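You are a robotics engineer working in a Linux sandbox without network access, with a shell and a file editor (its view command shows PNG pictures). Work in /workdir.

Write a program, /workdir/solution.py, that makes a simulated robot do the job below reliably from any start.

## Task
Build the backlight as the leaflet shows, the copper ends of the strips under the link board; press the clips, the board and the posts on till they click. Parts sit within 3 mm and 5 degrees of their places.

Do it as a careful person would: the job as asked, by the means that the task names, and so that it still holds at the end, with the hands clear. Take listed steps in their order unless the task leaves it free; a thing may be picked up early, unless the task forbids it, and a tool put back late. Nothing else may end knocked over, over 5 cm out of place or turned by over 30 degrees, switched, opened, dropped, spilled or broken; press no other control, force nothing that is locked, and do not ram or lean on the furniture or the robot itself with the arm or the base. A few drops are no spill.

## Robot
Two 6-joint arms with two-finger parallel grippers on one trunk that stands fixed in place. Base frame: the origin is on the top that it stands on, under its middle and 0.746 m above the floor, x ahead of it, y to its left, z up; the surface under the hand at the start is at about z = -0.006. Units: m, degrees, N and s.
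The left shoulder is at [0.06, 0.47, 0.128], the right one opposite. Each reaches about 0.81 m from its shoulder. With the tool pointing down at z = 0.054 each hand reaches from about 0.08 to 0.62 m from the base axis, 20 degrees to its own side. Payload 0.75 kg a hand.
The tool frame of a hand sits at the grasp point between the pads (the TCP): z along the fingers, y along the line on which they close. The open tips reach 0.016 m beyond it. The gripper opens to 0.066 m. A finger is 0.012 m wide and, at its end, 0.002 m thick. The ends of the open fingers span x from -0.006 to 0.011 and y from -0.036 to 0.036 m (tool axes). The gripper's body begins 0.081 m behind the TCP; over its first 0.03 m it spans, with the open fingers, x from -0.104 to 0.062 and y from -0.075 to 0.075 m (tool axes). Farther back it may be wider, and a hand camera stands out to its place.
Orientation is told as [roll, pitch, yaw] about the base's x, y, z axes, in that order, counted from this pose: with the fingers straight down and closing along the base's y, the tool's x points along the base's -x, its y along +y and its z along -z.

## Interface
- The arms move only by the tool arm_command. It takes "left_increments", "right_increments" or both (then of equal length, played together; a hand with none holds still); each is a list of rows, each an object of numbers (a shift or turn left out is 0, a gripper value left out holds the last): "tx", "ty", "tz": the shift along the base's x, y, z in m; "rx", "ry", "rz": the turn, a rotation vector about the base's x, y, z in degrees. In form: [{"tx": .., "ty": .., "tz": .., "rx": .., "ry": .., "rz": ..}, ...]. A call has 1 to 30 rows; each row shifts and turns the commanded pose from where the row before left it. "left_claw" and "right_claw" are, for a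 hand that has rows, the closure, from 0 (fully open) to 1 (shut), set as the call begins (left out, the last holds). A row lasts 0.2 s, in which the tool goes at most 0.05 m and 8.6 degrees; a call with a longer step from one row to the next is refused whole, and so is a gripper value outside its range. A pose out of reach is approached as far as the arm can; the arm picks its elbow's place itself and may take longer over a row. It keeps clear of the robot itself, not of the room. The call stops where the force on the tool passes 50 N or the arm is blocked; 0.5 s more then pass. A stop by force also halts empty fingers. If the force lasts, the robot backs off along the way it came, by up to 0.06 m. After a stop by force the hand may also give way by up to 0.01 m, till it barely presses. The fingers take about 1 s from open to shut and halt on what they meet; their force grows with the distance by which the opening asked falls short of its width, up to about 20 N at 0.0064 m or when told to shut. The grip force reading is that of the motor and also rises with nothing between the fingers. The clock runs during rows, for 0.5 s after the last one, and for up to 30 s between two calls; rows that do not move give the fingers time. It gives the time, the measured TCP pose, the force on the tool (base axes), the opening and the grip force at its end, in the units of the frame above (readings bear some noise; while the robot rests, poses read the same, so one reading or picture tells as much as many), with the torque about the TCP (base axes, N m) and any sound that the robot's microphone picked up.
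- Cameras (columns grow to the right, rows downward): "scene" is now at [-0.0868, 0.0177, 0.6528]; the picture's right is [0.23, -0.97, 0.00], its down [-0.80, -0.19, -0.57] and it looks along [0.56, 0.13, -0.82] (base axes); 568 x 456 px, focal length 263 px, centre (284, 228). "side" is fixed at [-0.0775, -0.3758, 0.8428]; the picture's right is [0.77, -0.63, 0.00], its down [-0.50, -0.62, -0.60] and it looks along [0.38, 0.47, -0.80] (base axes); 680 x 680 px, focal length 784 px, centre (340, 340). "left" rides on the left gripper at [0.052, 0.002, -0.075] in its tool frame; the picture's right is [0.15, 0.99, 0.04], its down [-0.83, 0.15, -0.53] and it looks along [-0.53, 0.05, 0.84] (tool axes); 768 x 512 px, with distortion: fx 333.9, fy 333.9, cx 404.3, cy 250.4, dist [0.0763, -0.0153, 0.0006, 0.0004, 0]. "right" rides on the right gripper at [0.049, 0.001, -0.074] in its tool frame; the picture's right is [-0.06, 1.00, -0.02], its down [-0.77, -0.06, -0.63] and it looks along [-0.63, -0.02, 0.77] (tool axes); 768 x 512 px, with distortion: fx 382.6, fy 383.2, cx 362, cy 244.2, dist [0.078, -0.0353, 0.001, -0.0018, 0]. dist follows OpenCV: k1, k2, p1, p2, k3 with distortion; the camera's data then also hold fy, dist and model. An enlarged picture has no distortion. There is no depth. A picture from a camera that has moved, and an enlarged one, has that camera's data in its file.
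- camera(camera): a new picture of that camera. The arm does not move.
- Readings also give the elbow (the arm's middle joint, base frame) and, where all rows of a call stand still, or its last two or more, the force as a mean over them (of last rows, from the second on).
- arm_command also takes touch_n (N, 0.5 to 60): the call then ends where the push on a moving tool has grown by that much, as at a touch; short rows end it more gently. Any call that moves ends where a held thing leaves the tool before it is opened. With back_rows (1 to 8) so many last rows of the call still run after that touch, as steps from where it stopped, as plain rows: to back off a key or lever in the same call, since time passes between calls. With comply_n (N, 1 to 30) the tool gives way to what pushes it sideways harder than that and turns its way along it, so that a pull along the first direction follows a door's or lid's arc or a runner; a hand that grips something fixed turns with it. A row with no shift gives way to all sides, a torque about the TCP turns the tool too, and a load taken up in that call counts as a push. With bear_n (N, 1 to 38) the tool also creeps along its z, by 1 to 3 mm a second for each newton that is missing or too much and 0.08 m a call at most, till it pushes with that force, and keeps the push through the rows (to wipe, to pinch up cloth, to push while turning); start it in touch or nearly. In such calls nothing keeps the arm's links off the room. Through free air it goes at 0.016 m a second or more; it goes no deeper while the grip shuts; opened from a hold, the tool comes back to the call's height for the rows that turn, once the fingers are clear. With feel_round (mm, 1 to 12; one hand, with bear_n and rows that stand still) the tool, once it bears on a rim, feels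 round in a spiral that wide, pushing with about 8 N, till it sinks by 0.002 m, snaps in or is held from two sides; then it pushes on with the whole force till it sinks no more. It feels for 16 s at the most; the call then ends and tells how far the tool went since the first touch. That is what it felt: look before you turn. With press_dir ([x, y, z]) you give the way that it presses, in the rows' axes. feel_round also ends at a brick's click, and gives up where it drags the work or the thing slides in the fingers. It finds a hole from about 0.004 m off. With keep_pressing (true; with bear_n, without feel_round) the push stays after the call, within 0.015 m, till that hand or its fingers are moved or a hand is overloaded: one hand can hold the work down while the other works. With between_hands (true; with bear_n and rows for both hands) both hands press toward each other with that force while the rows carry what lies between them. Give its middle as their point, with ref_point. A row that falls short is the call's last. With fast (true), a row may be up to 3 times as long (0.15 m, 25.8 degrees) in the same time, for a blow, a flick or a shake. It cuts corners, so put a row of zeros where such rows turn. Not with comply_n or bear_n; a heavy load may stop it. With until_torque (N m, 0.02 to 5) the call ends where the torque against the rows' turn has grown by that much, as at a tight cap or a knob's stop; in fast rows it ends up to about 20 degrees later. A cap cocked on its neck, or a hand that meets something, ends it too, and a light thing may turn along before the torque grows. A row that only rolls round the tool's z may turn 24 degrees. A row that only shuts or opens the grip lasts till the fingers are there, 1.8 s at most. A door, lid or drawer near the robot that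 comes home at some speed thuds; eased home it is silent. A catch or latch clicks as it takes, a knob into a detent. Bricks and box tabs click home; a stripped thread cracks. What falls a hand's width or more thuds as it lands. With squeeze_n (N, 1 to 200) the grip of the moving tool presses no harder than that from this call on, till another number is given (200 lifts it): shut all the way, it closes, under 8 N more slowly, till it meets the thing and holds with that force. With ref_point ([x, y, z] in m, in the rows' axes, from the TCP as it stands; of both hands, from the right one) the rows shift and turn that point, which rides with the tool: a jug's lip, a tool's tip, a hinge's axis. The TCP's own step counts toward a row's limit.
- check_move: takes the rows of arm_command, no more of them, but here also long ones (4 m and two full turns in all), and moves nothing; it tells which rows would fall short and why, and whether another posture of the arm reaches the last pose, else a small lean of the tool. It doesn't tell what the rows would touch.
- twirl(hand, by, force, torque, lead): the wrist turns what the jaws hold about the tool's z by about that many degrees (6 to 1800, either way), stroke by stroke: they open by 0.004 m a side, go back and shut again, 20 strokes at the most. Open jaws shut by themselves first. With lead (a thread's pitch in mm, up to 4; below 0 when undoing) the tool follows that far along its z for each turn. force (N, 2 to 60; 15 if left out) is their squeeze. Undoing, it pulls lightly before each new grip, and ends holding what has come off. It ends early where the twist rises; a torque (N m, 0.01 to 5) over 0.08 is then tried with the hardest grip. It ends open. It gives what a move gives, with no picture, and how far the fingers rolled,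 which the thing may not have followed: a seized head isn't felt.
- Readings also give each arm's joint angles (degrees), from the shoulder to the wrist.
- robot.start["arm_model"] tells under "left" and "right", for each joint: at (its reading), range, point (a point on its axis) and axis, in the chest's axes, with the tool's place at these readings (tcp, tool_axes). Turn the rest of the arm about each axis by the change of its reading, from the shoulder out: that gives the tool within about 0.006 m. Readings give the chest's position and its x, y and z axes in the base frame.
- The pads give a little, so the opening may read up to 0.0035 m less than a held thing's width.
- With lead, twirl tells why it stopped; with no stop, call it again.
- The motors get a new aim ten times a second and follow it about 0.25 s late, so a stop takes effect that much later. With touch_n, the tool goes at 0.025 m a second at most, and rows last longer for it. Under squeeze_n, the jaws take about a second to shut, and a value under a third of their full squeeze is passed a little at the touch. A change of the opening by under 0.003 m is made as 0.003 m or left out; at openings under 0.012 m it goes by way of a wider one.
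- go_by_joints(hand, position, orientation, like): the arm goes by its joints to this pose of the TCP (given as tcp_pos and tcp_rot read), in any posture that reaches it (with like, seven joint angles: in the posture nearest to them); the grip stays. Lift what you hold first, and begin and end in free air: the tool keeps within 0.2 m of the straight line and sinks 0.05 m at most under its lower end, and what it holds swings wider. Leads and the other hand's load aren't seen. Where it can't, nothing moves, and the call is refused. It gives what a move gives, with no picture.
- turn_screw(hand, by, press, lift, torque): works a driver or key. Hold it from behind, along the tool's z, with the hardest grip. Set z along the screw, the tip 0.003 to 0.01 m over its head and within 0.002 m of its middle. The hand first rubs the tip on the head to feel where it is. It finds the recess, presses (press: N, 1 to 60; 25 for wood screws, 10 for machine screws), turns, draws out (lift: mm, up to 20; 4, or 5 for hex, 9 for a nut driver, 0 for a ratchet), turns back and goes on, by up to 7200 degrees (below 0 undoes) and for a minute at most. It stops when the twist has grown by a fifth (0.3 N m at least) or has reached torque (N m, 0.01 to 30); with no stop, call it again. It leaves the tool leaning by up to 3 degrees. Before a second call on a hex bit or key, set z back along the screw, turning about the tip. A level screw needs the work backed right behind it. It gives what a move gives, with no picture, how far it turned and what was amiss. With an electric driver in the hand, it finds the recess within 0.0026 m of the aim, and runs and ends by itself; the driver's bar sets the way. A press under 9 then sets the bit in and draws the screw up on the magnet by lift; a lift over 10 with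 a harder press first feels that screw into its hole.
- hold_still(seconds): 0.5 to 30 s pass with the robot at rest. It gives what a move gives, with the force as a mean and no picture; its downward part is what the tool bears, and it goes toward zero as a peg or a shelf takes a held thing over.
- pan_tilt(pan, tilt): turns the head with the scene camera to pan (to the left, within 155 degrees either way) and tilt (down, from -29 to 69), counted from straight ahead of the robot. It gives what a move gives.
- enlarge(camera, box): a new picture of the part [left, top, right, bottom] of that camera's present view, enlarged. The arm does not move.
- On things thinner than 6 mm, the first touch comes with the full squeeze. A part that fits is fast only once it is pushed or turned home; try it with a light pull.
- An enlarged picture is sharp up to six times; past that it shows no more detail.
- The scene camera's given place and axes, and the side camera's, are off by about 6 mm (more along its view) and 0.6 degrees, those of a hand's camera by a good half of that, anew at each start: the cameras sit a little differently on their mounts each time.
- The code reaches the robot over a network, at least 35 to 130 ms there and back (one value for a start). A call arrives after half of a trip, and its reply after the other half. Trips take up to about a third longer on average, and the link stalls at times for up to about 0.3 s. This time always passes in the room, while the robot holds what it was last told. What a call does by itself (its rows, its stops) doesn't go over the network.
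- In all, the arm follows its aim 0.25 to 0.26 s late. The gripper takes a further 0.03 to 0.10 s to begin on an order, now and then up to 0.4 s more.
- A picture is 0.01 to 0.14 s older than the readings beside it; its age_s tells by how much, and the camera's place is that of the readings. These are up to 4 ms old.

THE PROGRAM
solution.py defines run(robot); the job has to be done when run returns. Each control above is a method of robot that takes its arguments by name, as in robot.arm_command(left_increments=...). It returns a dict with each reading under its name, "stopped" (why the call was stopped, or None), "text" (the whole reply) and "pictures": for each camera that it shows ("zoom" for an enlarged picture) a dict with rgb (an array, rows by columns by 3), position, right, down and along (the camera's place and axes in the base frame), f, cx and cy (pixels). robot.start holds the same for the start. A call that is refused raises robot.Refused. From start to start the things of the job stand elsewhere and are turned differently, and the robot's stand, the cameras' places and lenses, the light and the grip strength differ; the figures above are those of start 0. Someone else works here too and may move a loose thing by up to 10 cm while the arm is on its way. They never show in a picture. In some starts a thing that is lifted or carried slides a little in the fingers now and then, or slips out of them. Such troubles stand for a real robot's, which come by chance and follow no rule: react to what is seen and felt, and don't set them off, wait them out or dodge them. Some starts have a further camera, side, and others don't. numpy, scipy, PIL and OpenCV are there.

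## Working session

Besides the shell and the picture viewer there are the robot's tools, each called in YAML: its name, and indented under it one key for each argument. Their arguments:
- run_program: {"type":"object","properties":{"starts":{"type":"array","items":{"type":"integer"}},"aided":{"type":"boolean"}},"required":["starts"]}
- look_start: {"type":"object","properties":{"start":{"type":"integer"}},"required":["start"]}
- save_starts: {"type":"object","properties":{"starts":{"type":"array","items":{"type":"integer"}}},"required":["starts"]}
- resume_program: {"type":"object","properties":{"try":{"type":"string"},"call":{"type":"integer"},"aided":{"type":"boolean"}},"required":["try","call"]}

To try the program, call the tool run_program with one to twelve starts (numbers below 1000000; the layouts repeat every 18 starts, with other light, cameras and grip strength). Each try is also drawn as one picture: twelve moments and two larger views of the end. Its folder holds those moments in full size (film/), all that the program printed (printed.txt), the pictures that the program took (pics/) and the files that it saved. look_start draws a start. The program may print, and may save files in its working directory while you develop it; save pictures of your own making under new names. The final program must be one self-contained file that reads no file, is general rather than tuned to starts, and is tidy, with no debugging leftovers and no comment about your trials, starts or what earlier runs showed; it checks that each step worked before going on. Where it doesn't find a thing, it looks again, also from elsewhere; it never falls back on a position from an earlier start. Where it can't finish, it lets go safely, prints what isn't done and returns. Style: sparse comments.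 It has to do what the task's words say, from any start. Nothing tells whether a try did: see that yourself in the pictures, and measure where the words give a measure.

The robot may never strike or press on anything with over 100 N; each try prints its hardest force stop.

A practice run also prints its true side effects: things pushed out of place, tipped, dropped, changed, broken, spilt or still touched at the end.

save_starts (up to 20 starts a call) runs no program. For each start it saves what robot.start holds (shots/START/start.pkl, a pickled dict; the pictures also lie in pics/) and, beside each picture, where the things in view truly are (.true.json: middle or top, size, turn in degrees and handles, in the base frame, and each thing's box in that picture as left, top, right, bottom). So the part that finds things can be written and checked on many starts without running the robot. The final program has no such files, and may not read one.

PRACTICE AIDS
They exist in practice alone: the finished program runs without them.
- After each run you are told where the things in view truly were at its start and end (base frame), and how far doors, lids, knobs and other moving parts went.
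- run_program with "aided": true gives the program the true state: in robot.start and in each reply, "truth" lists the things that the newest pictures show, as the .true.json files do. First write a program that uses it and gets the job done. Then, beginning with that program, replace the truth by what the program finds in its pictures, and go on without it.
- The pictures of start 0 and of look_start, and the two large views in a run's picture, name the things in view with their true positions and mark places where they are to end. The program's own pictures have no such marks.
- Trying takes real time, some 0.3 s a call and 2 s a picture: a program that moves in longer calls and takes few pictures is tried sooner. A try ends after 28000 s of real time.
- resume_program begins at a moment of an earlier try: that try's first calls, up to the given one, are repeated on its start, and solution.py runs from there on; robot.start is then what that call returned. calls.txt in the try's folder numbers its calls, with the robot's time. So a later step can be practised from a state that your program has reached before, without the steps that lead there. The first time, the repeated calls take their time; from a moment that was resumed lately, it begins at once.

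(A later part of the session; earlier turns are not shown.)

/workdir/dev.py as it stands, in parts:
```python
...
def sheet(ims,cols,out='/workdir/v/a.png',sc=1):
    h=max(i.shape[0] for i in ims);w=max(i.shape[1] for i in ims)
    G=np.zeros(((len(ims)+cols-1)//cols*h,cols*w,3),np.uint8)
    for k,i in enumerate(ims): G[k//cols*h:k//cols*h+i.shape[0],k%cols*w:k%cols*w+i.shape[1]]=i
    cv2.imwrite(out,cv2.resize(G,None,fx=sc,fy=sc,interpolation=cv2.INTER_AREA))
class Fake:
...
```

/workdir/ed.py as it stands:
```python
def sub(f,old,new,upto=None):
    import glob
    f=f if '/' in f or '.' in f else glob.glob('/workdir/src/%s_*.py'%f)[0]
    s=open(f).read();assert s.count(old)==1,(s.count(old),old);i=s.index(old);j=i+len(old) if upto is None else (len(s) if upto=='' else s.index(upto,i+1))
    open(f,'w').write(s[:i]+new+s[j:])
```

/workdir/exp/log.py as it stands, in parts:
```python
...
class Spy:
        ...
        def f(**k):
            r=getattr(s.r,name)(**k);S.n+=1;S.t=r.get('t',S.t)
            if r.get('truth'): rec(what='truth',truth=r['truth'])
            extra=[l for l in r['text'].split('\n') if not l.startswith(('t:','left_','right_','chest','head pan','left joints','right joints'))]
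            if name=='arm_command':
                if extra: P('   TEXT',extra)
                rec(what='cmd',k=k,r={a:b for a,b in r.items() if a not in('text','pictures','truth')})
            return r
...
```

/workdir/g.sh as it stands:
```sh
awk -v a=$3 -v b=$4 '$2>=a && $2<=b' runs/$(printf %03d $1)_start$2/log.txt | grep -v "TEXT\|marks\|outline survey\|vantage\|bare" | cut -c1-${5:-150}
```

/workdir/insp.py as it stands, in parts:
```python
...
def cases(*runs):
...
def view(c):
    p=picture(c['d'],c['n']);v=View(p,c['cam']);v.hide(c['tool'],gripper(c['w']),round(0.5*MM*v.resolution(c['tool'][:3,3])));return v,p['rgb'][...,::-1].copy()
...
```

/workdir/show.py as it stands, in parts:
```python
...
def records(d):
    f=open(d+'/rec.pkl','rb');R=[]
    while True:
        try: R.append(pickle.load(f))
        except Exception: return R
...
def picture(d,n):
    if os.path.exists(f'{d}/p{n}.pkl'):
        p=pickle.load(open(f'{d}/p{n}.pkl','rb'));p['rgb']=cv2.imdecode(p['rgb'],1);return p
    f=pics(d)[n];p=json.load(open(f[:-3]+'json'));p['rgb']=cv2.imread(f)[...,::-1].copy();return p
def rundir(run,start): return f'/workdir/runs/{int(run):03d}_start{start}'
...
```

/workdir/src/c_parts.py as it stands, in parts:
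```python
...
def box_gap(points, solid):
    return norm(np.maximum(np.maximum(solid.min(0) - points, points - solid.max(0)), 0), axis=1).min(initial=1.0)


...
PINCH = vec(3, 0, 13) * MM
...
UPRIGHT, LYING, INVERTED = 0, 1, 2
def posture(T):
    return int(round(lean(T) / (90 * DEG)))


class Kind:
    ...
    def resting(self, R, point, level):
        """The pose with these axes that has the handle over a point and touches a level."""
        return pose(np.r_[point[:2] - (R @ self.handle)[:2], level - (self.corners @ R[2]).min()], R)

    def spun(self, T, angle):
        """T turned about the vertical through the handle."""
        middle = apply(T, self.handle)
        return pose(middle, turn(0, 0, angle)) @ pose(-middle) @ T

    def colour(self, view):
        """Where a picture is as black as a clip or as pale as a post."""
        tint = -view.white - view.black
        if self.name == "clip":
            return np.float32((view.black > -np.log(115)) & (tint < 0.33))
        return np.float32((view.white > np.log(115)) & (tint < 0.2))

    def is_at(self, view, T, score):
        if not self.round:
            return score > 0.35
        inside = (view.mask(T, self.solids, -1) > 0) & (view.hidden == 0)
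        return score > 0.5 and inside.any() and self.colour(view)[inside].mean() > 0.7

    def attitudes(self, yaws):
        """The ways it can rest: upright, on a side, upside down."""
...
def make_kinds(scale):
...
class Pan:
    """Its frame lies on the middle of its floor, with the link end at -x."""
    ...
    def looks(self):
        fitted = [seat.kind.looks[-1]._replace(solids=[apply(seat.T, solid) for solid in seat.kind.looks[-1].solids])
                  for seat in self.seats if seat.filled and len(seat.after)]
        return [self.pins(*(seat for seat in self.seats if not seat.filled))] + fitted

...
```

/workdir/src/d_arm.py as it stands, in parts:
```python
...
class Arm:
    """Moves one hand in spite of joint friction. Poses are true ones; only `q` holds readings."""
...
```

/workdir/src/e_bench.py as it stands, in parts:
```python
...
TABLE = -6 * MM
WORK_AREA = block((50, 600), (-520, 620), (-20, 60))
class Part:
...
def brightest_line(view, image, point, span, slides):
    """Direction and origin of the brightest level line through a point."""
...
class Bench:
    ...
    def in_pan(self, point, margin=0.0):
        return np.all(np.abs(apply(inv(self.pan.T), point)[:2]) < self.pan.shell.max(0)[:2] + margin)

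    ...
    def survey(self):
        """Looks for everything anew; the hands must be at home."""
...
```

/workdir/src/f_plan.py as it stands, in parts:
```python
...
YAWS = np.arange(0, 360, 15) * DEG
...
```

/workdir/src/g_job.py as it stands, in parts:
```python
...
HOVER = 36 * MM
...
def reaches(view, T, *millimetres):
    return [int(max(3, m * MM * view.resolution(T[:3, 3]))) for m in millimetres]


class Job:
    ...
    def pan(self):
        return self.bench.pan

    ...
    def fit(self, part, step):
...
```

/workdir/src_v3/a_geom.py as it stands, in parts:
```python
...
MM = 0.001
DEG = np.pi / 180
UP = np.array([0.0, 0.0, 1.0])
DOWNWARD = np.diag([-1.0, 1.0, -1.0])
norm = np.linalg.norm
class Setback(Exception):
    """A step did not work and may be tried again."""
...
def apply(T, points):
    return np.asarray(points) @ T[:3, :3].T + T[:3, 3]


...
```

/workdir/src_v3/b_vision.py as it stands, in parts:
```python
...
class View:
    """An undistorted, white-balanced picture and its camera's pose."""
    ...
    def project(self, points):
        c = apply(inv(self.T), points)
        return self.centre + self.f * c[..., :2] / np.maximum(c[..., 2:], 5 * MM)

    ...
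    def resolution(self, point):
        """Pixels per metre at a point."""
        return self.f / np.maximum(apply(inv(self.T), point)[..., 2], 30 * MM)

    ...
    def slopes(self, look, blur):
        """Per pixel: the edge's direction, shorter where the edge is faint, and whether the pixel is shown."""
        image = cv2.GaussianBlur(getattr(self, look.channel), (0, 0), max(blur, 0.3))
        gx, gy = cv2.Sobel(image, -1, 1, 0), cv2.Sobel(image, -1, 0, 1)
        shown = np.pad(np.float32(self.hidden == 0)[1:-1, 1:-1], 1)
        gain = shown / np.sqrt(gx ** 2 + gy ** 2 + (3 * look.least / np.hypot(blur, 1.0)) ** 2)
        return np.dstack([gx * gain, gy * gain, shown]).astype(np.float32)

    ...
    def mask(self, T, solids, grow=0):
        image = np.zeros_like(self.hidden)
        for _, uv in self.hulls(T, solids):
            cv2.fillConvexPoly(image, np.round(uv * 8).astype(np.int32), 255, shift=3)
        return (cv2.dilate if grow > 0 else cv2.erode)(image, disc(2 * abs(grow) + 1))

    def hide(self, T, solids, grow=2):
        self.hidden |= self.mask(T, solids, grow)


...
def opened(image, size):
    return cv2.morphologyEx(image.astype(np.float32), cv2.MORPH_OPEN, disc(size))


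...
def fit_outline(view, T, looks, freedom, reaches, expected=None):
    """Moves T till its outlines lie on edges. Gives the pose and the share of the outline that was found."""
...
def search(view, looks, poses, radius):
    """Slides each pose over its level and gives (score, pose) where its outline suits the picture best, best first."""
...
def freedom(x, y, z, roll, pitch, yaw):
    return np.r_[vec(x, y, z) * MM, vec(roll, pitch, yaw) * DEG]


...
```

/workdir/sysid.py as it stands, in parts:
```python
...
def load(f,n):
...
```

View /workdir/v/a.png

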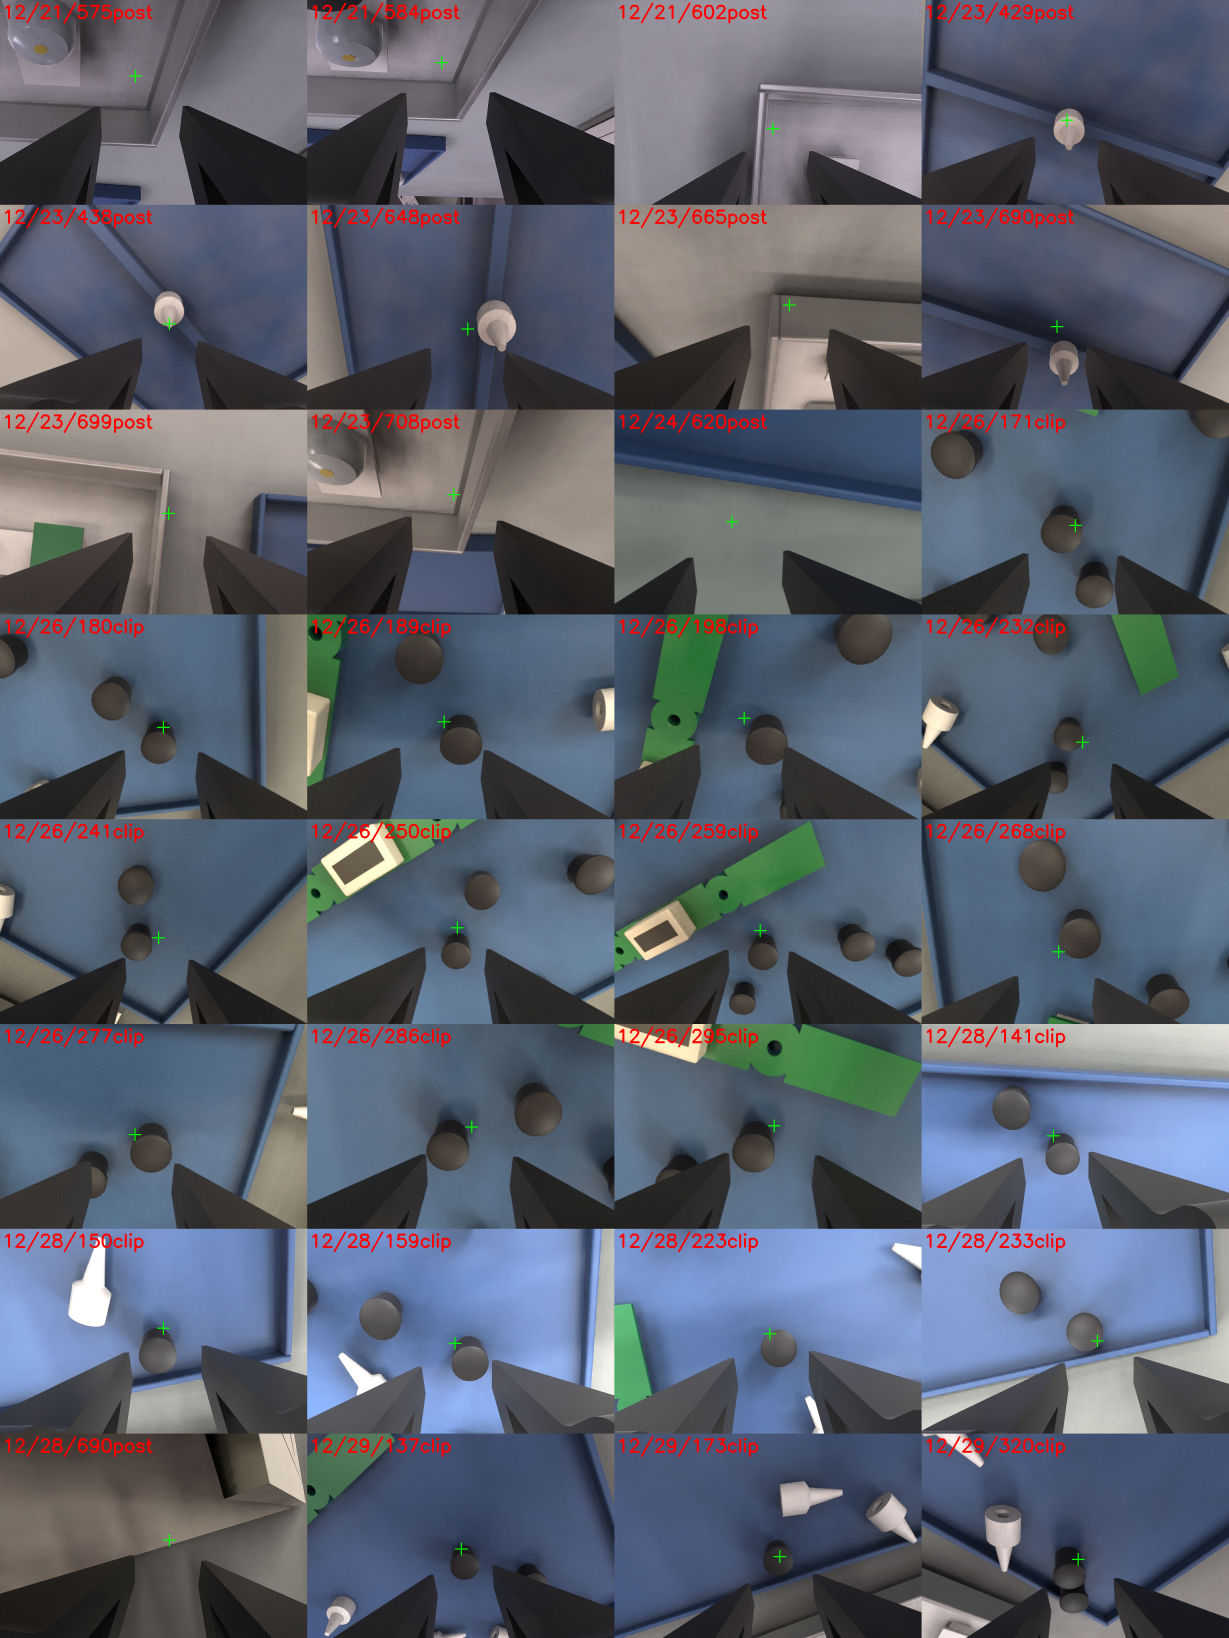

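```bash
cd /workdir && cat > /tmp/p.py <<'EOF'
from ed import sub
sub('b','''        self.yellow = np''','''        self.soot = self.black - 0.8 * np.maximum(b - r, 0)
        self.tint = -self.white - self.black
        self.yellow = np''')
sub('b','''        self.light = (r + g + b) / 3
''','')
sub('b','self.light, np.log(130)','(r + g + b) / 3, np.log(130)')
sub('c','(6.9, 14.8)])], "black", 0.08)','(6.9, 14.8)])], "soot", 0.08)')
EOF
grep -n "\.light" src/*.py; python3 -c "exec(open('/tmp/p.py').read())"; cat > t16.py <<'EOF'
from insp import *
C=[c for c in cases(*map(int,sys.argv[1:])) if c['kind'] in('clip','post')]
out=[]
for c in C:
    v,im=view(c);k=[k for k in make_kinds(c['scale']) if k.name==c['kind']][0];mid=apply(c['tool'],PINCH+HOVER*UP)
    level=mid[2]-k.handle[2]
    fits=[]
    for sc,T in search(v,k.silhouette,[k.resting(R,mid,level) for R in k.attitudes(YAWS)],16*MM)[:3]:
        tilt=0.3 if posture(T)==0 else 2
        T,share=fit_outline(v,T,k.silhouette,freedom(3,3,1,tilt,tilt,5),reaches(v,T,2.5,1.5,1,.6,.6));fits.append((share,search(v,k.silhouette,[T],0)[0][0],sc,T))
    share,sc2,sc,T=max(fits,key=lambda f:f[1])
    shown=v.hidden==0;ins=(v.mask(T,k.solids,-1)>0)&shown;ring=(v.mask(T,k.solids,round(4*MM*v.resolution(mid)))>0)&shown&~ins
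    ch=getattr(v,k.looks[0].channel)
    out.append((c['name'],c['kind'],c['failed'],c['posture'],posture(T),sc,sc2,share,np.median(ch[ins])-np.median(ch[ring]),np.median(v.tint[ins]),np.exp(np.median(v.white[ins] if k.name=='post' else -v.black[ins])),norm(apply(T,k.handle)-mid)/MM))
pickle.dump(out,open('/tmp/o.pkl','wb'))
for k in('clip','post'):
    A=np.array([o[5:] for o in out if o[1]==k and not o[2]]);print(k,len(A),'score score2 share contrast tint abs dist')
    for q in(0,5,50,95,100): print('  ',q,*['%.2f'%x for x in np.nanpercentile(A,q,0)])
for o in out:
    if o[2] or o[3]!=o[4] or o[6]<.65: print(*o[:5],*['%.2f'%x for x in o[5:]])
EOF
time python3 t16.py 12 2>&1 | grep -v Warn
```

```text
src/b_vision.py:22:        self.light = (r + g + b) / 3
src/b_vision.py:29:        self.dark = -np.minimum(self.light, np.log(130))
clip 97 score score2 share contrast tint abs dist
   0 0.38 0.41 0.21 0.46 0.02 48.84 0.59
   5 0.45 0.48 0.29 0.48 0.02 54.55 3.30
   50 0.80 0.84 1.00 0.83 0.03 66.90 7.79
   95 0.85 0.86 1.00 0.96 0.06 84.52 11.54
   100 0.86 0.87 1.00 1.05 0.11 103.13 13.49
post 79 score score2 share contrast tint abs dist
   0 0.30 0.29 0.20 -0.50 0.00 59.51 1.30
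   5 0.44 0.54 0.31 0.17 0.01 134.26 2.49
   50 0.69 0.82 0.94 0.64 0.03 191.18 6.94
   95 0.84 0.87 1.00 0.98 0.04 270.92 11.93
   100 0.85 0.88 1.00 1.07 0.41 274.44 14.30
12/18/417 clip False 0 1 0.50 0.55 0.27 0.56 0.05 48.84 3.31
12/18/814 post False 0 0 0.53 0.61 0.49 0.22 0.04 129.99 8.27
12/18/871 post False 0 0 0.51 0.56 0.49 0.17 0.04 130.27 4.04
12/18/928 post False 0 0 0.53 0.56 0.44 0.17 0.04 134.45 4.10
12/19/305 clip False 0 1 0.56 0.58 0.39 0.49 0.03 61.89 3.40
12/20/203 clip False 0 0 0.44 0.42 0.29 0.80 0.02 81.66 2.82
12/20/270 clip False 0 1 0.49 0.54 0.37 0.46 0.02 79.12 9.56
12/20/551 post False 0 0 0.61 0.60 0.60 0.41 0.03 227.44 13.92
12/20/592 post False 0 0 0.61 0.56 0.50 0.41 0.02 207.74 9.94
12/21/300 clip False 0 1 0.51 0.57 0.27 0.68 0.02 68.43 12.22
12/21/453 post False 0 0 0.44 0.43 0.46 0.14 0.04 153.63 4.49
12/21/522 post False 0 1 0.37 0.37 0.23 0.10 0.03 165.74 9.75
12/21/575 post True 1 1 0.32 0.32 0.21 0.05 0.02 137.70 8.83
12/21/584 post True 1 1 0.40 0.40 0.23 0.21 0.02 159.81 12.04
12/21/593 post True 1 1 0.28 0.27 0.27 0.06 0.06 113.46 14.58
12/21/602 post True 1 1 0.40 0.36 0.39 -0.02 0.02 140.04 10.29
12/23/415 post False 1 1 0.30 0.29 0.20 -0.50 0.41 59.51 4.01
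12/23/429 post True 0 0 0.81 0.85 0.95 0.58 0.39 142.44 5.10
12/23/438 post True 0 0 0.62 0.67 0.46 0.66 0.39 163.97 6.75
12/23/648 post True 0 0 0.65 0.85 0.84 0.53 0.40 136.26 13.80
12/23/665 post True 1 0 0.46 0.42 0.29 -0.11 0.01 108.94 12.71
12/23/690 post True 0 1 0.37 0.37 0.34 -0.29 0.06 55.35 2.67
12/23/699 post True 1 1 0.44 0.50 0.32 -0.22 0.05 122.09 15.60
12/23/708 post True 1 1 0.34 0.34 0.23 0.10 0.01 157.66 6.36
12/24/277 clip False 1 0 0.82 0.84 1.00 0.76 0.03 79.85 4.58
12/24/484 post False 0 1 0.53 0.83 0.98 0.97 0.01 195.64 12.39
12/24/576 post False 0 0 0.56 0.62 0.25 0.25 0.04 160.76 1.30
12/24/620 post True 1 1 0.24 0.26 0.12 -0.03 0.01 125.32 15.44
12/25/206 clip False 0 1 0.42 0.41 0.27 0.48 0.03 57.82 3.26
12/25/251 clip False 0 0 0.46 0.49 0.37 0.49 0.03 57.35 6.90
12/25/320 clip False 0 1 0.45 0.44 0.31 0.49 0.03 53.99 9.01
12/26/171 clip True 0 0 0.46 0.45 0.43 0.10 0.43 99.32 5.92
12/26/180 clip True 0 0 0.46 0.57 0.84 0.19 0.43 98.83 6.80
12/26/189 clip True 0 0 0.60 0.70 0.86 0.20 0.46 89.46 9.33
12/26/198 clip True 0 0 0.58 0.69 0.92 0.20 0.46 93.42 11.51
12/26/232 clip True 0 0 0.28 0.28 0.41 0.04 0.41 92.04 8.26
12/26/241 clip True 0 0 0.50 0.62 0.86 0.13 0.41 93.21 10.93
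12/26/250 clip True 0 0 0.54 0.63 0.86 0.24 0.45 100.20 11.95
12/26/259 clip True 0 0 0.49 0.62 0.87 0.19 0.45 93.25 11.15
12/26/268 clip True 0 1 0.31 0.29 0.32 0.05 0.46 100.17 10.79
12/26/277 clip True 0 0 0.60 0.77 0.93 0.18 0.42 103.15 7.71
12/26/286 clip True 0 0 0.42 0.61 0.87 0.20 0.45 98.38 10.66
12/26/295 clip True 0 1 0.47 0.47 0.31 0.20 0.41 95.82 11.25
12/27/496 post False 1 1 0.59 0.63 0.43 0.77 0.03 199.19 14.30
12/27/514 post False 0 0 0.56 0.57 0.46 0.27 0.04 142.94 10.71
12/27/655 post False 0 0 0.50 0.52 0.48 0.24 0.04 132.59 8.15
12/27/715 post False 0 0 0.60 0.61 0.46 0.25 0.04 137.31 8.98
12/27/783 post False 0 0 0.56 0.62 0.45 0.26 0.04 143.77 7.89
12/28/141 clip True 0 0 0.84 0.85 1.00 0.91 0.04 115.59 8.51
12/28/150 clip True 0 0 0.63 0.74 0.88 0.67 0.03 108.03 9.48
12/28/159 clip True 0 0 0.77 0.85 1.00 0.88 0.07 105.08 9.32
12/28/223 clip True 0 0 0.83 0.84 1.00 0.75 0.06 110.62 7.20
12/28/233 clip True 0 0 0.63 0.72 0.83 0.74 0.04 119.68 8.63
12/28/243 clip False 0 1 0.52 0.65 0.39 0.84 0.04 62.43 10.67
12/28/355 clip False 0 1 0.38 0.44 0.33 0.48 0.04 71.13 9.32
12/28/497 post False 0 0 0.61 0.54 0.40 0.34 0.02 181.09 10.71
12/28/690 post True 1 1 0.26 0.31 0.21 0.03 0.08 98.43 9.08
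12/29/137 clip True 0 0 0.83 0.84 1.00 0.66 0.33 73.93 6.88
12/29/173 clip True 0 0 0.77 0.80 1.00 0.73 0.03 64.56 2.46
12/29/308 clip False 0 0 0.50 0.46 0.42 0.48 0.03 65.77 3.02
12/29/320 clip True 0 1 0.47 0.44 0.24 0.79 0.14 64.12 4.62
12/29/373 clip False 0 1 0.52 0.55 0.34 0.53 0.03 55.38 2.49
12/29/606 post False 1 1 0.43 0.65 0.84 1.07 0.02 183.11 7.84
real	0m24.077s
user	0m23.313s
sys	0m0.211s
```

```bash
cd /workdir && cat > /tmp/p.py <<'EOF'
from ed import sub
sub('b','0.8 * np.maximum(b - r, 0)','0.8 * np.maximum(b - r, -0.45)')
sub('t16.py','level=mid[2]-k.handle[2]','u=v.project(mid).astype(int);w=im[max(u[1]-90,0):u[1]+40,max(u[0]-90,0):u[0]+90].astype(float);level=TABLE+4*MM*(np.median(w[...,0]/(w[...,2]+1))>1.2)')
sub('t16.py',"if o[2] or o[3]!=o[4] or o[6]<.65","if o[3]!=o[4] or o[6]<.7")
EOF
python3 -c "exec(open('/tmp/p.py').read())"; python3 t16.py 12 11 2>&1 | grep -v Warn
```

```text
clip 120 score score2 share contrast tint abs dist
   0 0.71 0.73 0.90 0.48 0.02 48.70 0.71
   5 0.78 0.80 0.99 0.50 0.02 55.28 5.32
   50 0.83 0.85 1.00 0.84 0.03 67.08 9.35
   95 0.85 0.86 1.00 0.98 0.06 81.52 15.20
   100 0.87 0.87 1.00 1.06 0.12 103.36 19.08
post 89 score score2 share contrast tint abs dist
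   0 0.33 0.54 0.49 0.10 0.00 129.34 1.75
   5 0.47 0.72 0.89 0.17 0.01 135.00 3.25
   50 0.74 0.83 0.98 0.70 0.03 191.59 9.51
   95 0.85 0.87 1.00 0.98 0.04 270.67 17.67
   100 0.88 0.89 1.00 1.08 0.05 274.42 19.81
12/18/928 post False 0 0 0.60 0.66 0.88 0.14 0.04 133.61 16.08
12/21/453 post False 0 0 0.56 0.54 0.88 0.10 0.04 150.58 18.41
12/21/522 post False 0 0 0.55 0.64 0.91 0.13 0.03 165.60 14.56
12/21/575 post True 1 1 0.31 0.29 0.17 0.06 0.02 136.45 11.23
12/21/584 post True 1 1 0.40 0.35 0.22 0.20 0.02 158.79 15.83
12/21/593 post True 1 1 0.25 0.27 0.26 0.06 0.06 113.33 17.82
12/21/602 post True 1 1 0.42 0.41 0.40 -0.05 0.02 136.44 14.93
12/23/415 post False 1 1 0.50 0.60 0.49 0.64 0.04 206.61 19.81
12/23/665 post True 1 0 0.49 0.47 0.30 -0.14 0.01 109.26 11.43
12/23/699 post True 1 1 0.45 0.47 0.30 -0.21 0.05 121.66 17.28
12/23/708 post True 1 1 0.38 0.38 0.26 0.10 0.01 159.19 11.56
12/24/277 clip False 1 0 0.83 0.84 1.00 0.76 0.03 80.05 6.64
12/24/484 post False 0 1 0.49 0.84 0.98 0.98 0.01 196.18 12.82
12/24/620 post True 1 1 0.30 0.28 0.22 -0.02 0.01 130.65 17.83
12/26/232 clip True 0 0 0.67 0.68 0.88 0.35 0.41 92.16 10.99
12/28/690 post True 1 1 0.26 0.31 0.20 0.03 0.08 98.44 9.09
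12/29/320 clip True 0 1 0.39 0.44 0.21 0.76 0.14 67.22 4.23
11/2/631 post True 0 1 0.19 0.16 0.00 -0.00 0.01 131.76 23.62
11/5/157 clip True 0 1 0.02 0.02 0.00 0.03 0.57 140.92 16.23
```

```bash
cd /workdir && sh g.sh 12 29 305 335; python3 show.py 12 29 308 320 329-331 c=3 s=.55
```

```text
 484 305 FITTED clip True True
 484 305 STEP clip 0 take right [190.0 -195.7] pitch 0 q [65.0 16.0 116.0 -2.0 47.0 -27.0] 
 489 308    search clip 0.50 [0.0 1.0 0.0][0.0 0.0 0.0]
 489 308    search clip 0.53 [4.5 -10.0 -7.3][119.3 -15.7 -119.3]
 489 308    outline inspect clip 0.75 [-0.2 0.2 -0.3][-0.1 0.1 0.7]
 492 309    settled 0 [-0.6 -0.4 -0.4][-0.1 0.1 -0.0]
 493 310    settled 1 [-0.1 0.7 10.0][0.0 0.1 -0.1]
 495 311 SETBACK the fingers cannot get at the clip ['add', 'take']
 500 317 SURVEY scale 0.969 [287.3 -2.4] b0(286,-343)86 p1(235,-212)84 p1(272,-235)83 p1(223,-421)83 p0(300,-290)82 c0(200,-210)74 p1(406,-270)67 c0(1
 500 317 STEP clip 0 take right [201.1 -210.8] pitch -14 q [52.0 14.0 120.0 20.0 44.0 -100.0] 
 510 320    search clip 0.33 [6.0 -6.0 0.0][0.0 0.0 0.0]
 510 320    search clip 0.44 [-11.2 -3.9 0.0][0.0 -0.0 -135.0]
 510 320 SETBACK the clip is not where it was seen ['add', 'take', 'inspect']
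 516 326 SURVEY scale 0.969 [287.2 -2.3] b0(286,-342)83 p1(235,-212)84 p1(272,-235)83 p1(223,-421)83 p0(300,-290)82 p1(406,-269)67 c0(200,-210)73 c0(1
 516 326 STEP clip 0 take right [205.1 -214.8] pitch 14 q [51.0 14.0 121.0 20.0 44.0 78.0] 
 525 329    search clip 0.61 [2.0 1.0 0.0][0.0 0.0 0.0]
 525 329    search clip 0.61 [-5.5 3.0 -7.3][119.3 -15.7 -119.3]
 525 329    outline inspect clip 0.79 [-0.1 -0.5 -0.5][-0.0 0.0 -0.0]
 528 330    settled 0 [0.3 -1.3 -0.6][-0.1 -0.1 -0.1]
 530 332    settled 2 [-0.7 0.6 0.1][0.6 -0.6 0.1]
 532 333   took w-1.5 True
 532 333 STEP clip 0 fit right [281.0 55.7] pitch 14 q [72.0 59.0 43.0 -17.0 73.0 -106.0] seat 4
```

View /workdir/v/a.png

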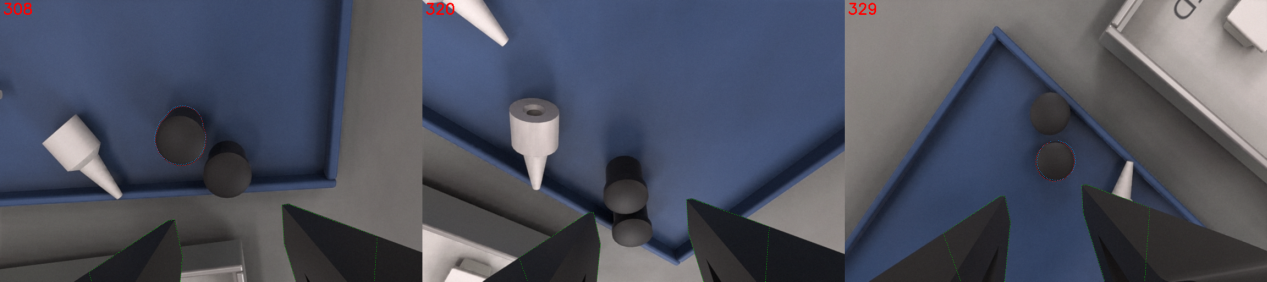

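```bash
cd /workdir && cat > /tmp/p.py <<'EOF'
from ed import sub
sub('b','''        self.tint = -self.white - self.black
''','''        self.tint = -self.white - self.black
        self.plain = (self.tint < 0.5) & (b - r < 0.22) & (np.abs(2 * g - r - b) < 0.3)
''')
sub('c','''        tint = -view.white - view.black
''','''        return np.float32(view.plain & (view.black > -np.log(130) if self.name == "clip" else view.white > np.log(115)))

''',upto='    def is_at')
sub('e','(view.white + view.black < -0.25)','(view.tint > 0.25)')
sub('g','''        score, T = search(view, kind.silhouette, [kind.spun(part.T, a * DEG) for a in spins], 14 * MM)[0]
''','''
        def refined(start):
            tilt = 0.3 if kind.round and posture(start) != LYING else 2
            return fit_outline(view, start, kind.silhouette, freedom(3, 3, 1, tilt, tilt, 5),
                               reaches(view, start, 2.5, 1.5, 1, 0.6, 0.6))

        def best(poses, radius):
            return max((refined(T) for _, T in search(view, kind.silhouette, poses, radius)[:4]), key=lambda fit: fit[1])

        T, share = best([kind.spun(part.T, a * DEG) for a in spins], 12 * MM)
        if kind.round and share < 0.8:
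            level = self.bench.level(part.middle)
            other = best([kind.resting(R, part.middle, level) for R in kind.attitudes(YAWS, True)], 22 * MM)
            T, share = other if other[1] > share + 0.15 else (T, share)
        if share < (0.5 if kind.round else 0.4):
            self.bench.phantoms.append(part.middle)
            raise Setback(f"the {kind.name} is not where it was seen")
        part.T = T

''',upto='    def straddle')
sub('c','''    def attitudes(self, yaws):
        """The ways it can rest: upright, on a side, upside down."""''','''    def attitudes(self, yaws, close_up=False):
        """The ways it can rest: upright, on a side, upside down. From afar a clip's two ends look alike."""''')
sub('c','''            return [np.eye(3)] + [turn''','''            ends = [np.eye(3), DOWNWARD] if close_up and self.name == "clip" else [np.eye(3)]
            return ends + [turn''')
EOF
python3 -c "exec(open('/tmp/p.py').read())"
grep -h "outline inspect \(strip\|board\)" runs/012*/log.txt | awk '{print $5,$6}' | sort | awk '{a[$1]=a[$1]" "$2} END{for(k in a)print k,a[k]}'
cat > t17.py <<'EOF'
# replays logged surveys: all candidates with scores; * = not in the truth of the layout (first survey only)
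from show import *
import json
for d in sorted(glob.glob(f'runs/{int(sys.argv[1]):03d}_start*')):
    s=int(d.split('start')[1])
    if sys.argv[2:] and str(s) not in sys.argv[2:]: continue
    R=[r for r in records(d) if r['what']=='scene' and 'survey' in r['where']];G=[R[i-3:i+1] for i in range(3,len(R)) if i+1==len(R) or R[i+1]['n']>R[i]['n']+1]
    truth=json.load(open(glob.glob(f'shots/{s%18}/pics/*side.true.json')[0])) if glob.glob(f'shots/{s%18}/pics/*side.true.json') else None
    for g in G[:1]+G[1:][-1:]:
        r=g[0];f=Fake(s%18,[picture(d,x['n']) for x in g]);B=Bench(f,[Arm(f,'left'),Arm(f,'right')]);B.wide=View(picture(d,r['n']));B.lift=r['lift'];B.pan=Pan(r['scale'],r['pan'])
        for a,b in zip(B.pan.seats,r['filled']): a.filled=b
        B.find_pan=lambda:0;seen=[];fp=B.find_parts
        def spy(v,k):
            for p in fp(v,k): seen.append(p);yield p
        B.find_parts=spy;B.survey()
        rest=[p for p in seen if all(norm(p.middle-q.middle)>.012 for q in B.loose)]
        print(s,r['n'],'want',sum(not x for x in r['filled']),'got',len(B.loose),*['%s%d'%(p.kind.name[0],p.score*100) for p in sorted(B.loose,key=lambda p:p.kind.name)],'| rest',*['%s%d%s'%(p.kind.name[0],p.score*100,'!'*B.in_pan(p.middle).item()) for p in rest])
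EOF
time python3 t17.py 12
```

```text
strip  0.98 0.98 0.98 0.99 0.99 0.99 0.99 0.99 0.99 0.99 0.99 0.99 0.99 1.00 1.00 1.00 1.00 1.00 1.00 1.00 1.00 1.00 1.00 1.00 1.00 1.00 1.00 1.00 1.00 1.00 1.00 1.00 1.00 1.00 1.00 1.00
board  0.64 0.73 0.73 0.74 0.83 0.83 0.84 0.87 0.88 0.88 0.89 0.90 0.90 0.91 0.91 0.91 0.93 0.94 0.94 0.96 0.96 0.96 0.96 0.97 0.97 0.97 0.97
18 49 want 15 got 15 b82 c84 c84 c84 c84 c84 c83 p83 p83 p81 p78 p58 s87 s85 s83 | rest p51!
18 723 want 4 got 4 p83 p82 p82 p81 | rest p56! p58! p52!
19 50 want 15 got 15 b76 c84 c84 c84 c84 c82 c77 p84 p79 p77 p74 p72 s86 s84 s84 | rest p50 p50! p50! p51 p62! p52 p62! p52! p50! p50!
19 526 want 5 got 5 p79 p77 p73 p73 p69 | rest p52! p51! p59! p54! p63!
20 49 want 15 got 15 b72 c82 c82 c82 c82 c82 c81 p82 p82 p81 p81 p76 s83 s82 s81 | rest p63! p56! p52! p52! p53! p56!
21 49 want 15 got 15 b81 c83 c83 c83 c83 c82 c81 p84 p82 p77 p74 p60 s82 s81 s81 | rest p54! p50! p51 p53
21 605 want 1 got 1 p83 | rest p58! p56!
22 49 want 15 got 15 b79 c83 c83 c83 c83 c83 c79 p82 p81 p80 p80 p70 s85 s84 s84 | rest p59! p57! p51 p56! p50! p58! p53! p55! p56!
22 613 want 5 got 5 p83 p81 p81 p78 p72 | rest p60! p58! p54! p52! p60!
23 49 want 15 got 15 b83 c84 c83 c83 c83 c83 c83 p83 p78 p77 p76 p70 s84 s82 s82 | rest p51 p50! p57 p56! p51 p61! p50!
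23 702 want 1 got 1 p83 | rest p50 p58! p51! p58! p53! p59!
24 49 want 15 got 14 b73 c84 c83 c82 c82 c78 p83 p83 p79 p79 p56 s81 s79 s78 | rest p50! p53! p55! p52! p57 p51 p56! p51! p51!
24 623 want 1 got 1 p74 | rest p50! p51! p53! p54! p50! p52!
25 50 want 15 got 15 b38 c85 c85 c84 c84 c84 c83 p83 p82 p80 p80 p71 s88 s85 s84 | rest p55!
25 568 want 5 got 5 p85 p82 p80 p80 p73 | rest p56! p52!
26 49 want 15 got 15 b80 c84 c84 c83 c83 c83 c82 p82 p76 p75 p75 p73 s82 s82 s81 | rest p61! p51! p61! p60! p64!
26 289 want 10 got 9 b79 c84 c83 c83 p79 p78 p76 p74 p73 | rest p62! p59! p61! p64!
27 49 want 15 got 14 b86 c85 c85 c84 c84 c84 c82 p85 p82 p77 p72 p68 s85 s85 | rest p50! p52! p51! p58! p51 p52!
27 612 want 3 got 3 p78 p69 p67 | rest p54! p53! p56!
28 14 want 15 got 15 b80 c84 c84 c83 c83 c83 c81 p84 p84 p83 p82 p71 s83 s82 s81 | rest p53! p52! p58! p51! p52! p55
28 718 want 1 got 1 p85 | rest p50! p56! p53! p53!
29 50 want 15 got 15 b84 c84 c83 c83 c83 c73 c62 p85 p83 p83 p82 p66 s86 s85 s84 | rest p53! p58! p57! p58!
29 323 want 8 got 8 b83 c72 c63 p84 p83 p83 p82 p67 | rest p57! p59! p59!
real	0m58.523s
user	0m57.581s
sys	0m0.760s
```

```bash
cd /workdir && for s in 24 25 27; do grep SURVEY runs/012_start$s/log.txt | head -1; done; grep SURVEY runs/012_start26/log.txt | tail -1; cat > /tmp/q.py <<'EOF'
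from show import *
ims=[]
for s,n in((24,51),(26,291),(25,52),(27,53),(27,52),(18,51)):
    ims.append(picture(rundir(12,s),n)['rgb'][...,::-1].copy())
sheet(ims,3,sc=.85)
EOF
python3 -c "exec(open('/tmp/q.py').read())"
```

```text
  80  52 SURVEY scale 0.930 [320.1 95.2] s0(326,356)81 s0(348,458)79 s0(331,410)78 b0(432,-227)73 p1(338,-178)83 c0(300,-282)83 p1(349,-223)83 c0(226,-112)82 c0(305,-197)81 c0(265,-228)81 p0(370,-202)79 p1(360,-312)79 c0(281,-99)77 c1(436,-318)57 p1(483,-240)56
  82  53 SURVEY scale 1.059 [307.7 104.1] s0(300,318)88 s0(333,431)85 s0(344,390)84 b1(421,-231)38 c0(257,-80)84 c0(354,-169)84 c0(318,-233)84 c0(292,-77)84 p0(382,-138)83 c0(359,-110)83 p1(223,-278)82 c0(263,-193)82 p1(351,-228)80 p1(405,-116)80 p1(261,-224)71
  80  52 SURVEY scale 1.056 [347.2 125.9] b0(394,-253)86 s0(329,419)85 s0(307,466)85 p1(393,-207)85 c0(364,-151)84 c0(312,-140)84 c0(258,-86)84 c0(339,-171)83 c0(297,-247)82 p0(415,-176)82 c0(360,-228)81 p1(279,-158)77 p1(344,-292)72 p1(278,-221)68
 463 292 SURVEY scale 1.022 [308.4 86.1] b0(323,-265)79 p1(232,-276)79 p1(317,-152)78 p1(235,-98)76 p1(457,-131)74 p1(442,-168)73 c0(298,-221)80Traceback (most recent call last):
  File "<string>", line 1, in <module>
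    exec(open('/tmp/q.py').read())
    ~~~~^^^^^^^^^^^^^^^^^^^^^^^^^^
  File "<string>", line 4, in <module>
  File "/workdir/show.py", line 16, in picture
    f=pics(d)[n];p=json.load(open(f[:-3]+'json'));p['rgb']=cv2.imread(f)[...,::-1].copy();return p
      ~~~~~~~^^^
KeyError: 53
```

View /workdir/v/a.png

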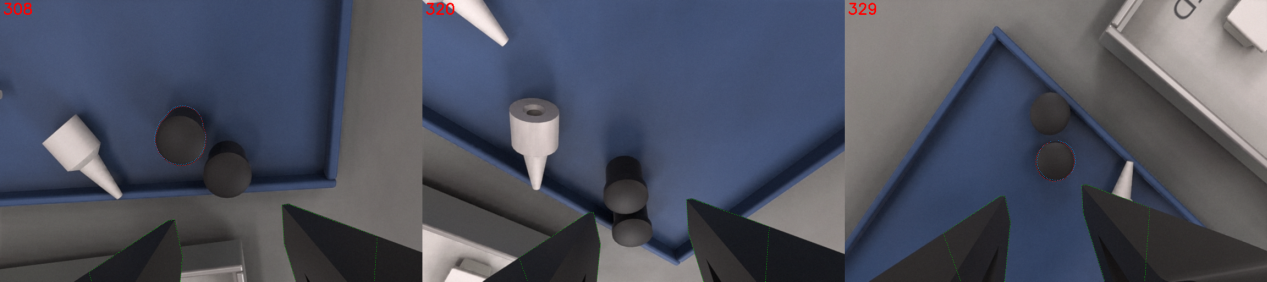

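```bash
cd /workdir && sed -i 's/((24,51).*)):/((24,50),(26,290),(25,51),(27,52),(27,51),(18,50)):/' /tmp/q.py && python3 -c "exec(open('/tmp/q.py').read())"
```

```text
(no output)
```

View /workdir/v/a.png

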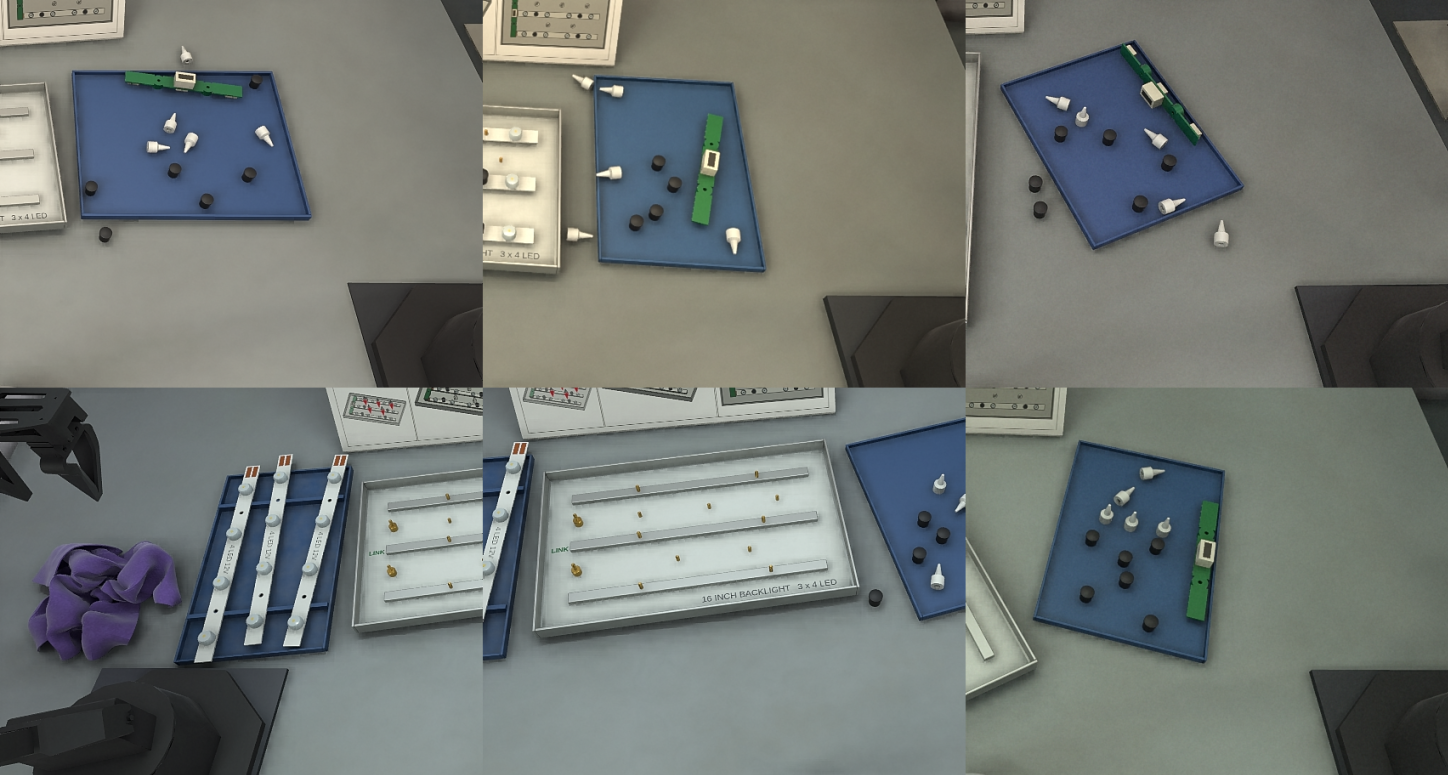

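```bash
cd /workdir && cat > /tmp/p.py <<'EOF'
from ed import sub
sub('b','''def sample(image''','''def relief(image, size):
    """How far things narrower than `size` stand out from their surroundings."""
    return cv2.morphologyEx(cv2.medianBlur(image, 3), cv2.MORPH_TOPHAT, np.ones((int(size) | 1,) * 2, np.uint8))


def sample(image''')
sub('c','''    def colour(self, view):
''','''    def colour(self, view, detail):
        """Where a picture has the colour that gives such a part away."""
        if self.name == "strip":
            return opened(view.copper > 0.2, 2 * MM * detail)
        if self.name == "board":
            return np.float32(view.green > 0.12)
        if self.name == "clip":
            return opened(view.plain & (relief(view.soot, 32 * MM * detail) > 0.22), 5 * MM * detail)
        return np.float32(view.plain & (view.white > np.log(115)))

''',upto='    def attitudes')
sub('e','''    def evidence(self''','',upto='    def guesses')
sub('e','''def find_leaflet''','''def compactness(view, look, detail):
    """High where edges of all directions lie close together."""
    gx, gy, _ = cv2.split(view.slopes(look, 0.5 * MM * detail))
    xx, xy, yy = (cv2.GaussianBlur(image, (0, 0), 5 * MM * detail) for image in (gx * gx, gx * gy, gy * gy))
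    return xx + yy - np.hypot(xx - yy, 2 * xy)


def find_leaflet''')
sub('e','''        evidence = self.evidence(view, kind, detail)
''','''        colour = kind.colour(view, detail)
        evidence = colour.copy()
        if kind.name == "post":
            evidence = np.minimum(3 * cv2.GaussianBlur(colour, (0, 0), 5 * MM * detail), 1.2)
            evidence *= compactness(view, kind.looks[0], detail)
''')
sub('e','''            if kind.is_at(view, T, score) and box_gap(T[None, :3, 3], WORK_AREA) == 0:
''','''            inside = colour[(view.mask(T, kind.solids, -1) > 0) & (view.hidden == 0)]
            alike = score > 0.5 and inside.sum() > 0.6 * len(inside) if kind.round else score > 0.3
            if alike and box_gap(T[None, :3, 3], WORK_AREA) == 0:
''')
sub('e','''            yaw, point = brightest_line(view, view.white, point''','''            white = relief(view.white, 28 * MM * view.resolution(point))
            yaw, point = brightest_line(view, white, point''')
EOF
python3 -c "exec(open('/tmp/p.py').read())"; python3 t17.py 12 | cut -c1-130
```

```text
18 49 want 15 got 15 b82 c85 c84 c84 c84 c84 c83 p83 p83 p81 p81 p78 s85 s84 s83 | rest p58! p51! p56!
18 723 want 4 got 4 p83 p82 p82 p81 | rest p56! p58! p52!
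19 50 want 15 got 14 b51 c84 c84 c84 c82 c78 p84 p79 p77 p74 p72 s86 s84 s84 | rest p50 p50! p50! p57! p51 p62! p52 p62! p52! p50!
19 526 want 5 got 5 p79 p77 p73 p73 p69 | rest p52! p51! p59! p54! p63!
20 49 want 15 got 15 b72 c83 c82 c82 c82 c82 c81 p82 p82 p81 p81 p76 s83 s82 s81 | rest p59! p63! p63! p55! p56! p52! p52! p53! p5
21 49 want 15 got 15 b81 c83 c83 c83 c83 c82 c82 p84 p82 p77 p74 p60 s82 s81 s81 | rest p54! p50! p51 p64! p57 p53 p51!
21 605 want 1 got 1 p83 | rest p58! p56! p55!
22 49 want 15 got 12 b79 c83 c83 c79 p82 p82 p81 p80 p70 s85 s84 s84 | rest p59! p62! p59! p57! p56! p55! p55! p50! p58! p53! p55!
22 613 want 5 got 5 p83 p81 p81 p78 p72 | rest p56 p60! p58! p54! p52! p60!
23 49 want 15 got 15 b83 c84 c83 c83 c83 c83 c82 p83 p78 p77 p76 p70 s83 s82 s82 | rest p51 p50! p56! p57 p56! p60 p57 p51! p51 p6
23 702 want 1 got 1 p83 | rest p50 p58! p51! p58! p53! p52! p59!
24 49 want 15 got 10 b73 c82 p83 p83 p79 p79 p56 s81 s79 s78 | rest p50! p53! p55! p52! p56! p51! p52 p51! p51!
24 623 want 1 got 1 p74 | rest p50! p51! p53! p54! p50! p52!
25 50 want 15 got 11 b31 c84 c83 p83 p82 p80 p80 p71 s88 s85 s84 | rest p50 p57! p62! p55!
25 568 want 5 got 5 p85 p82 p80 p80 p73 | rest p56! p52! p62! p50!
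26 49 want 15 got 15 b80 c84 c84 c84 c83 c83 c83 p82 p76 p75 p75 p73 s82 s81 s81 | rest p61! p51! p61! p58! p57! p60! p53 p50 p64!
26 289 want 10 got 10 b79 c84 c83 c83 c82 p79 p78 p76 p74 p73 | rest p62! p59! p61! p64!
27 49 want 15 got 14 b86 c85 c84 c84 c84 c82 p85 p82 p77 p72 p68 s86 s85 s85 | rest p50! p52! p51! p58! p58! p52! p55!
27 612 want 3 got 3 p78 p69 p67 | rest p53! p54! p53! p50! p56! p55!
28 14 want 15 got 9 b80 p84 p84 p83 p82 p71 s83 s82 s81 | rest p53! p52! p58! p51! p63! p52! p55
28 718 want 1 got 1 p85 | rest p50! p56! p53! p55!
29 50 want 15 got 10 b84 c62 p85 p83 p83 p82 p66 s88 s84 s84 | rest p56! p53! p58! p57! p58!
29 323 want 8 got 7 b83 c62 p84 p83 p83 p82 p67 | rest p56! p57! p59! p59!
```

```bash
cd /workdir && cat > /tmp/p.py <<'EOF'
from ed import sub
sub('e','if kind.name == "post":\n            evidence','if kind.round:\n            evidence')
sub('e','''                view.hide(T, kind.solids, -1 if kind.round else 2)
''','''                yield Part(kind, T, score)
            if alike and score > 0.6:
                view.hide(T, kind.solids, -1 if kind.round else 2)
                evidence[view.mask(T, kind.solids, 3) > 0] = 0

''',upto='    def blank_out')
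EOF
python3 -c "exec(open('/tmp/p.py').read())"; python3 t17.py 12 | cut -c1-110
```

```text
18 49 want 15 got 15 b82 c84 c84 c84 c84 c84 c83 p83 p83 p81 p81 p78 s85 s84 s83 | rest p58! p51! p59! p56!
18 723 want 4 got 4 p83 p82 p82 p81 | rest p56! p58! p58! p52!
19 50 want 15 got 15 b76 c84 c84 c84 c84 c82 c77 p84 p79 p77 p74 p72 s86 s84 s84 | rest p50 p50! p50! b36 p57!
19 526 want 5 got 5 p79 p77 p73 p73 p69 | rest p52! p51! p59! p54! p63!
20 49 want 15 got 15 b72 c82 c82 c82 c82 c82 c81 p82 p82 p81 p81 p76 s83 s82 s81 | rest p59! p63! p63! p55! p5
21 49 want 15 got 15 b81 c83 c83 c83 c83 c82 c81 p84 p82 p77 p74 p60 s82 s81 s81 | rest p54! p50! p51 p64! p57
21 605 want 1 got 1 p83 | rest p58! p51! p56! p55!
22 49 want 15 got 15 b79 c83 c83 c83 c83 c83 c79 p82 p81 p80 p80 p70 s85 s84 s84 | rest p59! p62! p59! p57! p5
22 613 want 5 got 5 p83 p81 p81 p78 p72 | rest p56 p60! p58! p54! p52! p60!
23 49 want 15 got 15 b83 c84 c83 c83 c83 c83 c83 p83 p78 p77 p76 p70 s83 s82 s82 | rest p51 p50! p56! p57 p56!
23 702 want 1 got 1 p83 | rest p50 p58! p51! p50! p58! p53! p52! p59! p60!
24 49 want 15 got 15 b73 c84 c83 c82 c82 c78 c77 p83 p83 p79 p79 p56 s81 s79 s78 | rest p50! p53! p55! p52! p5
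24 623 want 1 got 1 p74 | rest p50! p51! p53! p53! p54! p50! p52!
25 50 want 15 got 15 b74 c85 c85 c84 c84 c84 c83 p83 p82 p80 p80 p71 s88 s85 s84 | rest p50 p57! p62! p55!
25 568 want 5 got 5 p85 p82 p80 p80 p73 | rest p56! p52! p62! p50!
26 49 want 15 got 15 b80 c84 c84 c83 c83 c82 c82 p82 p76 p75 p75 p73 s82 s81 s81 | rest p61! p51! p61! p58! p5
26 289 want 10 got 10 b79 c84 c83 c83 c83 p79 p78 p76 p74 p73 | rest p62! p59! p61! p64!
27 49 want 15 got 15 b86 c85 c85 c84 c84 c84 c82 p85 p82 p77 p72 p68 s86 s85 s85 | rest p50! p52! p51! p58! p5
27 612 want 3 got 3 p78 p69 p67 | rest p53! p54! p50! p53! p50! p56! p55! p54!
28 14 want 15 got 15 b80 c84 c84 c83 c83 c82 c81 p84 p84 p83 p82 p71 s83 s82 s81 | rest p53! p52! p58! p51! p6
28 718 want 1 got 1 p85 | rest p50! p56! p53! p55! p53!
29 50 want 15 got 15 b84 c84 c83 c83 c83 c73 c58 p85 p83 p83 p82 p66 s88 s84 s84 | rest p56! p53! p58! p57! p5
29 323 want 8 got 8 b83 c72 c63 p84 p83 p83 p82 p67 | rest p56! p57! p59! p59! p54!
```

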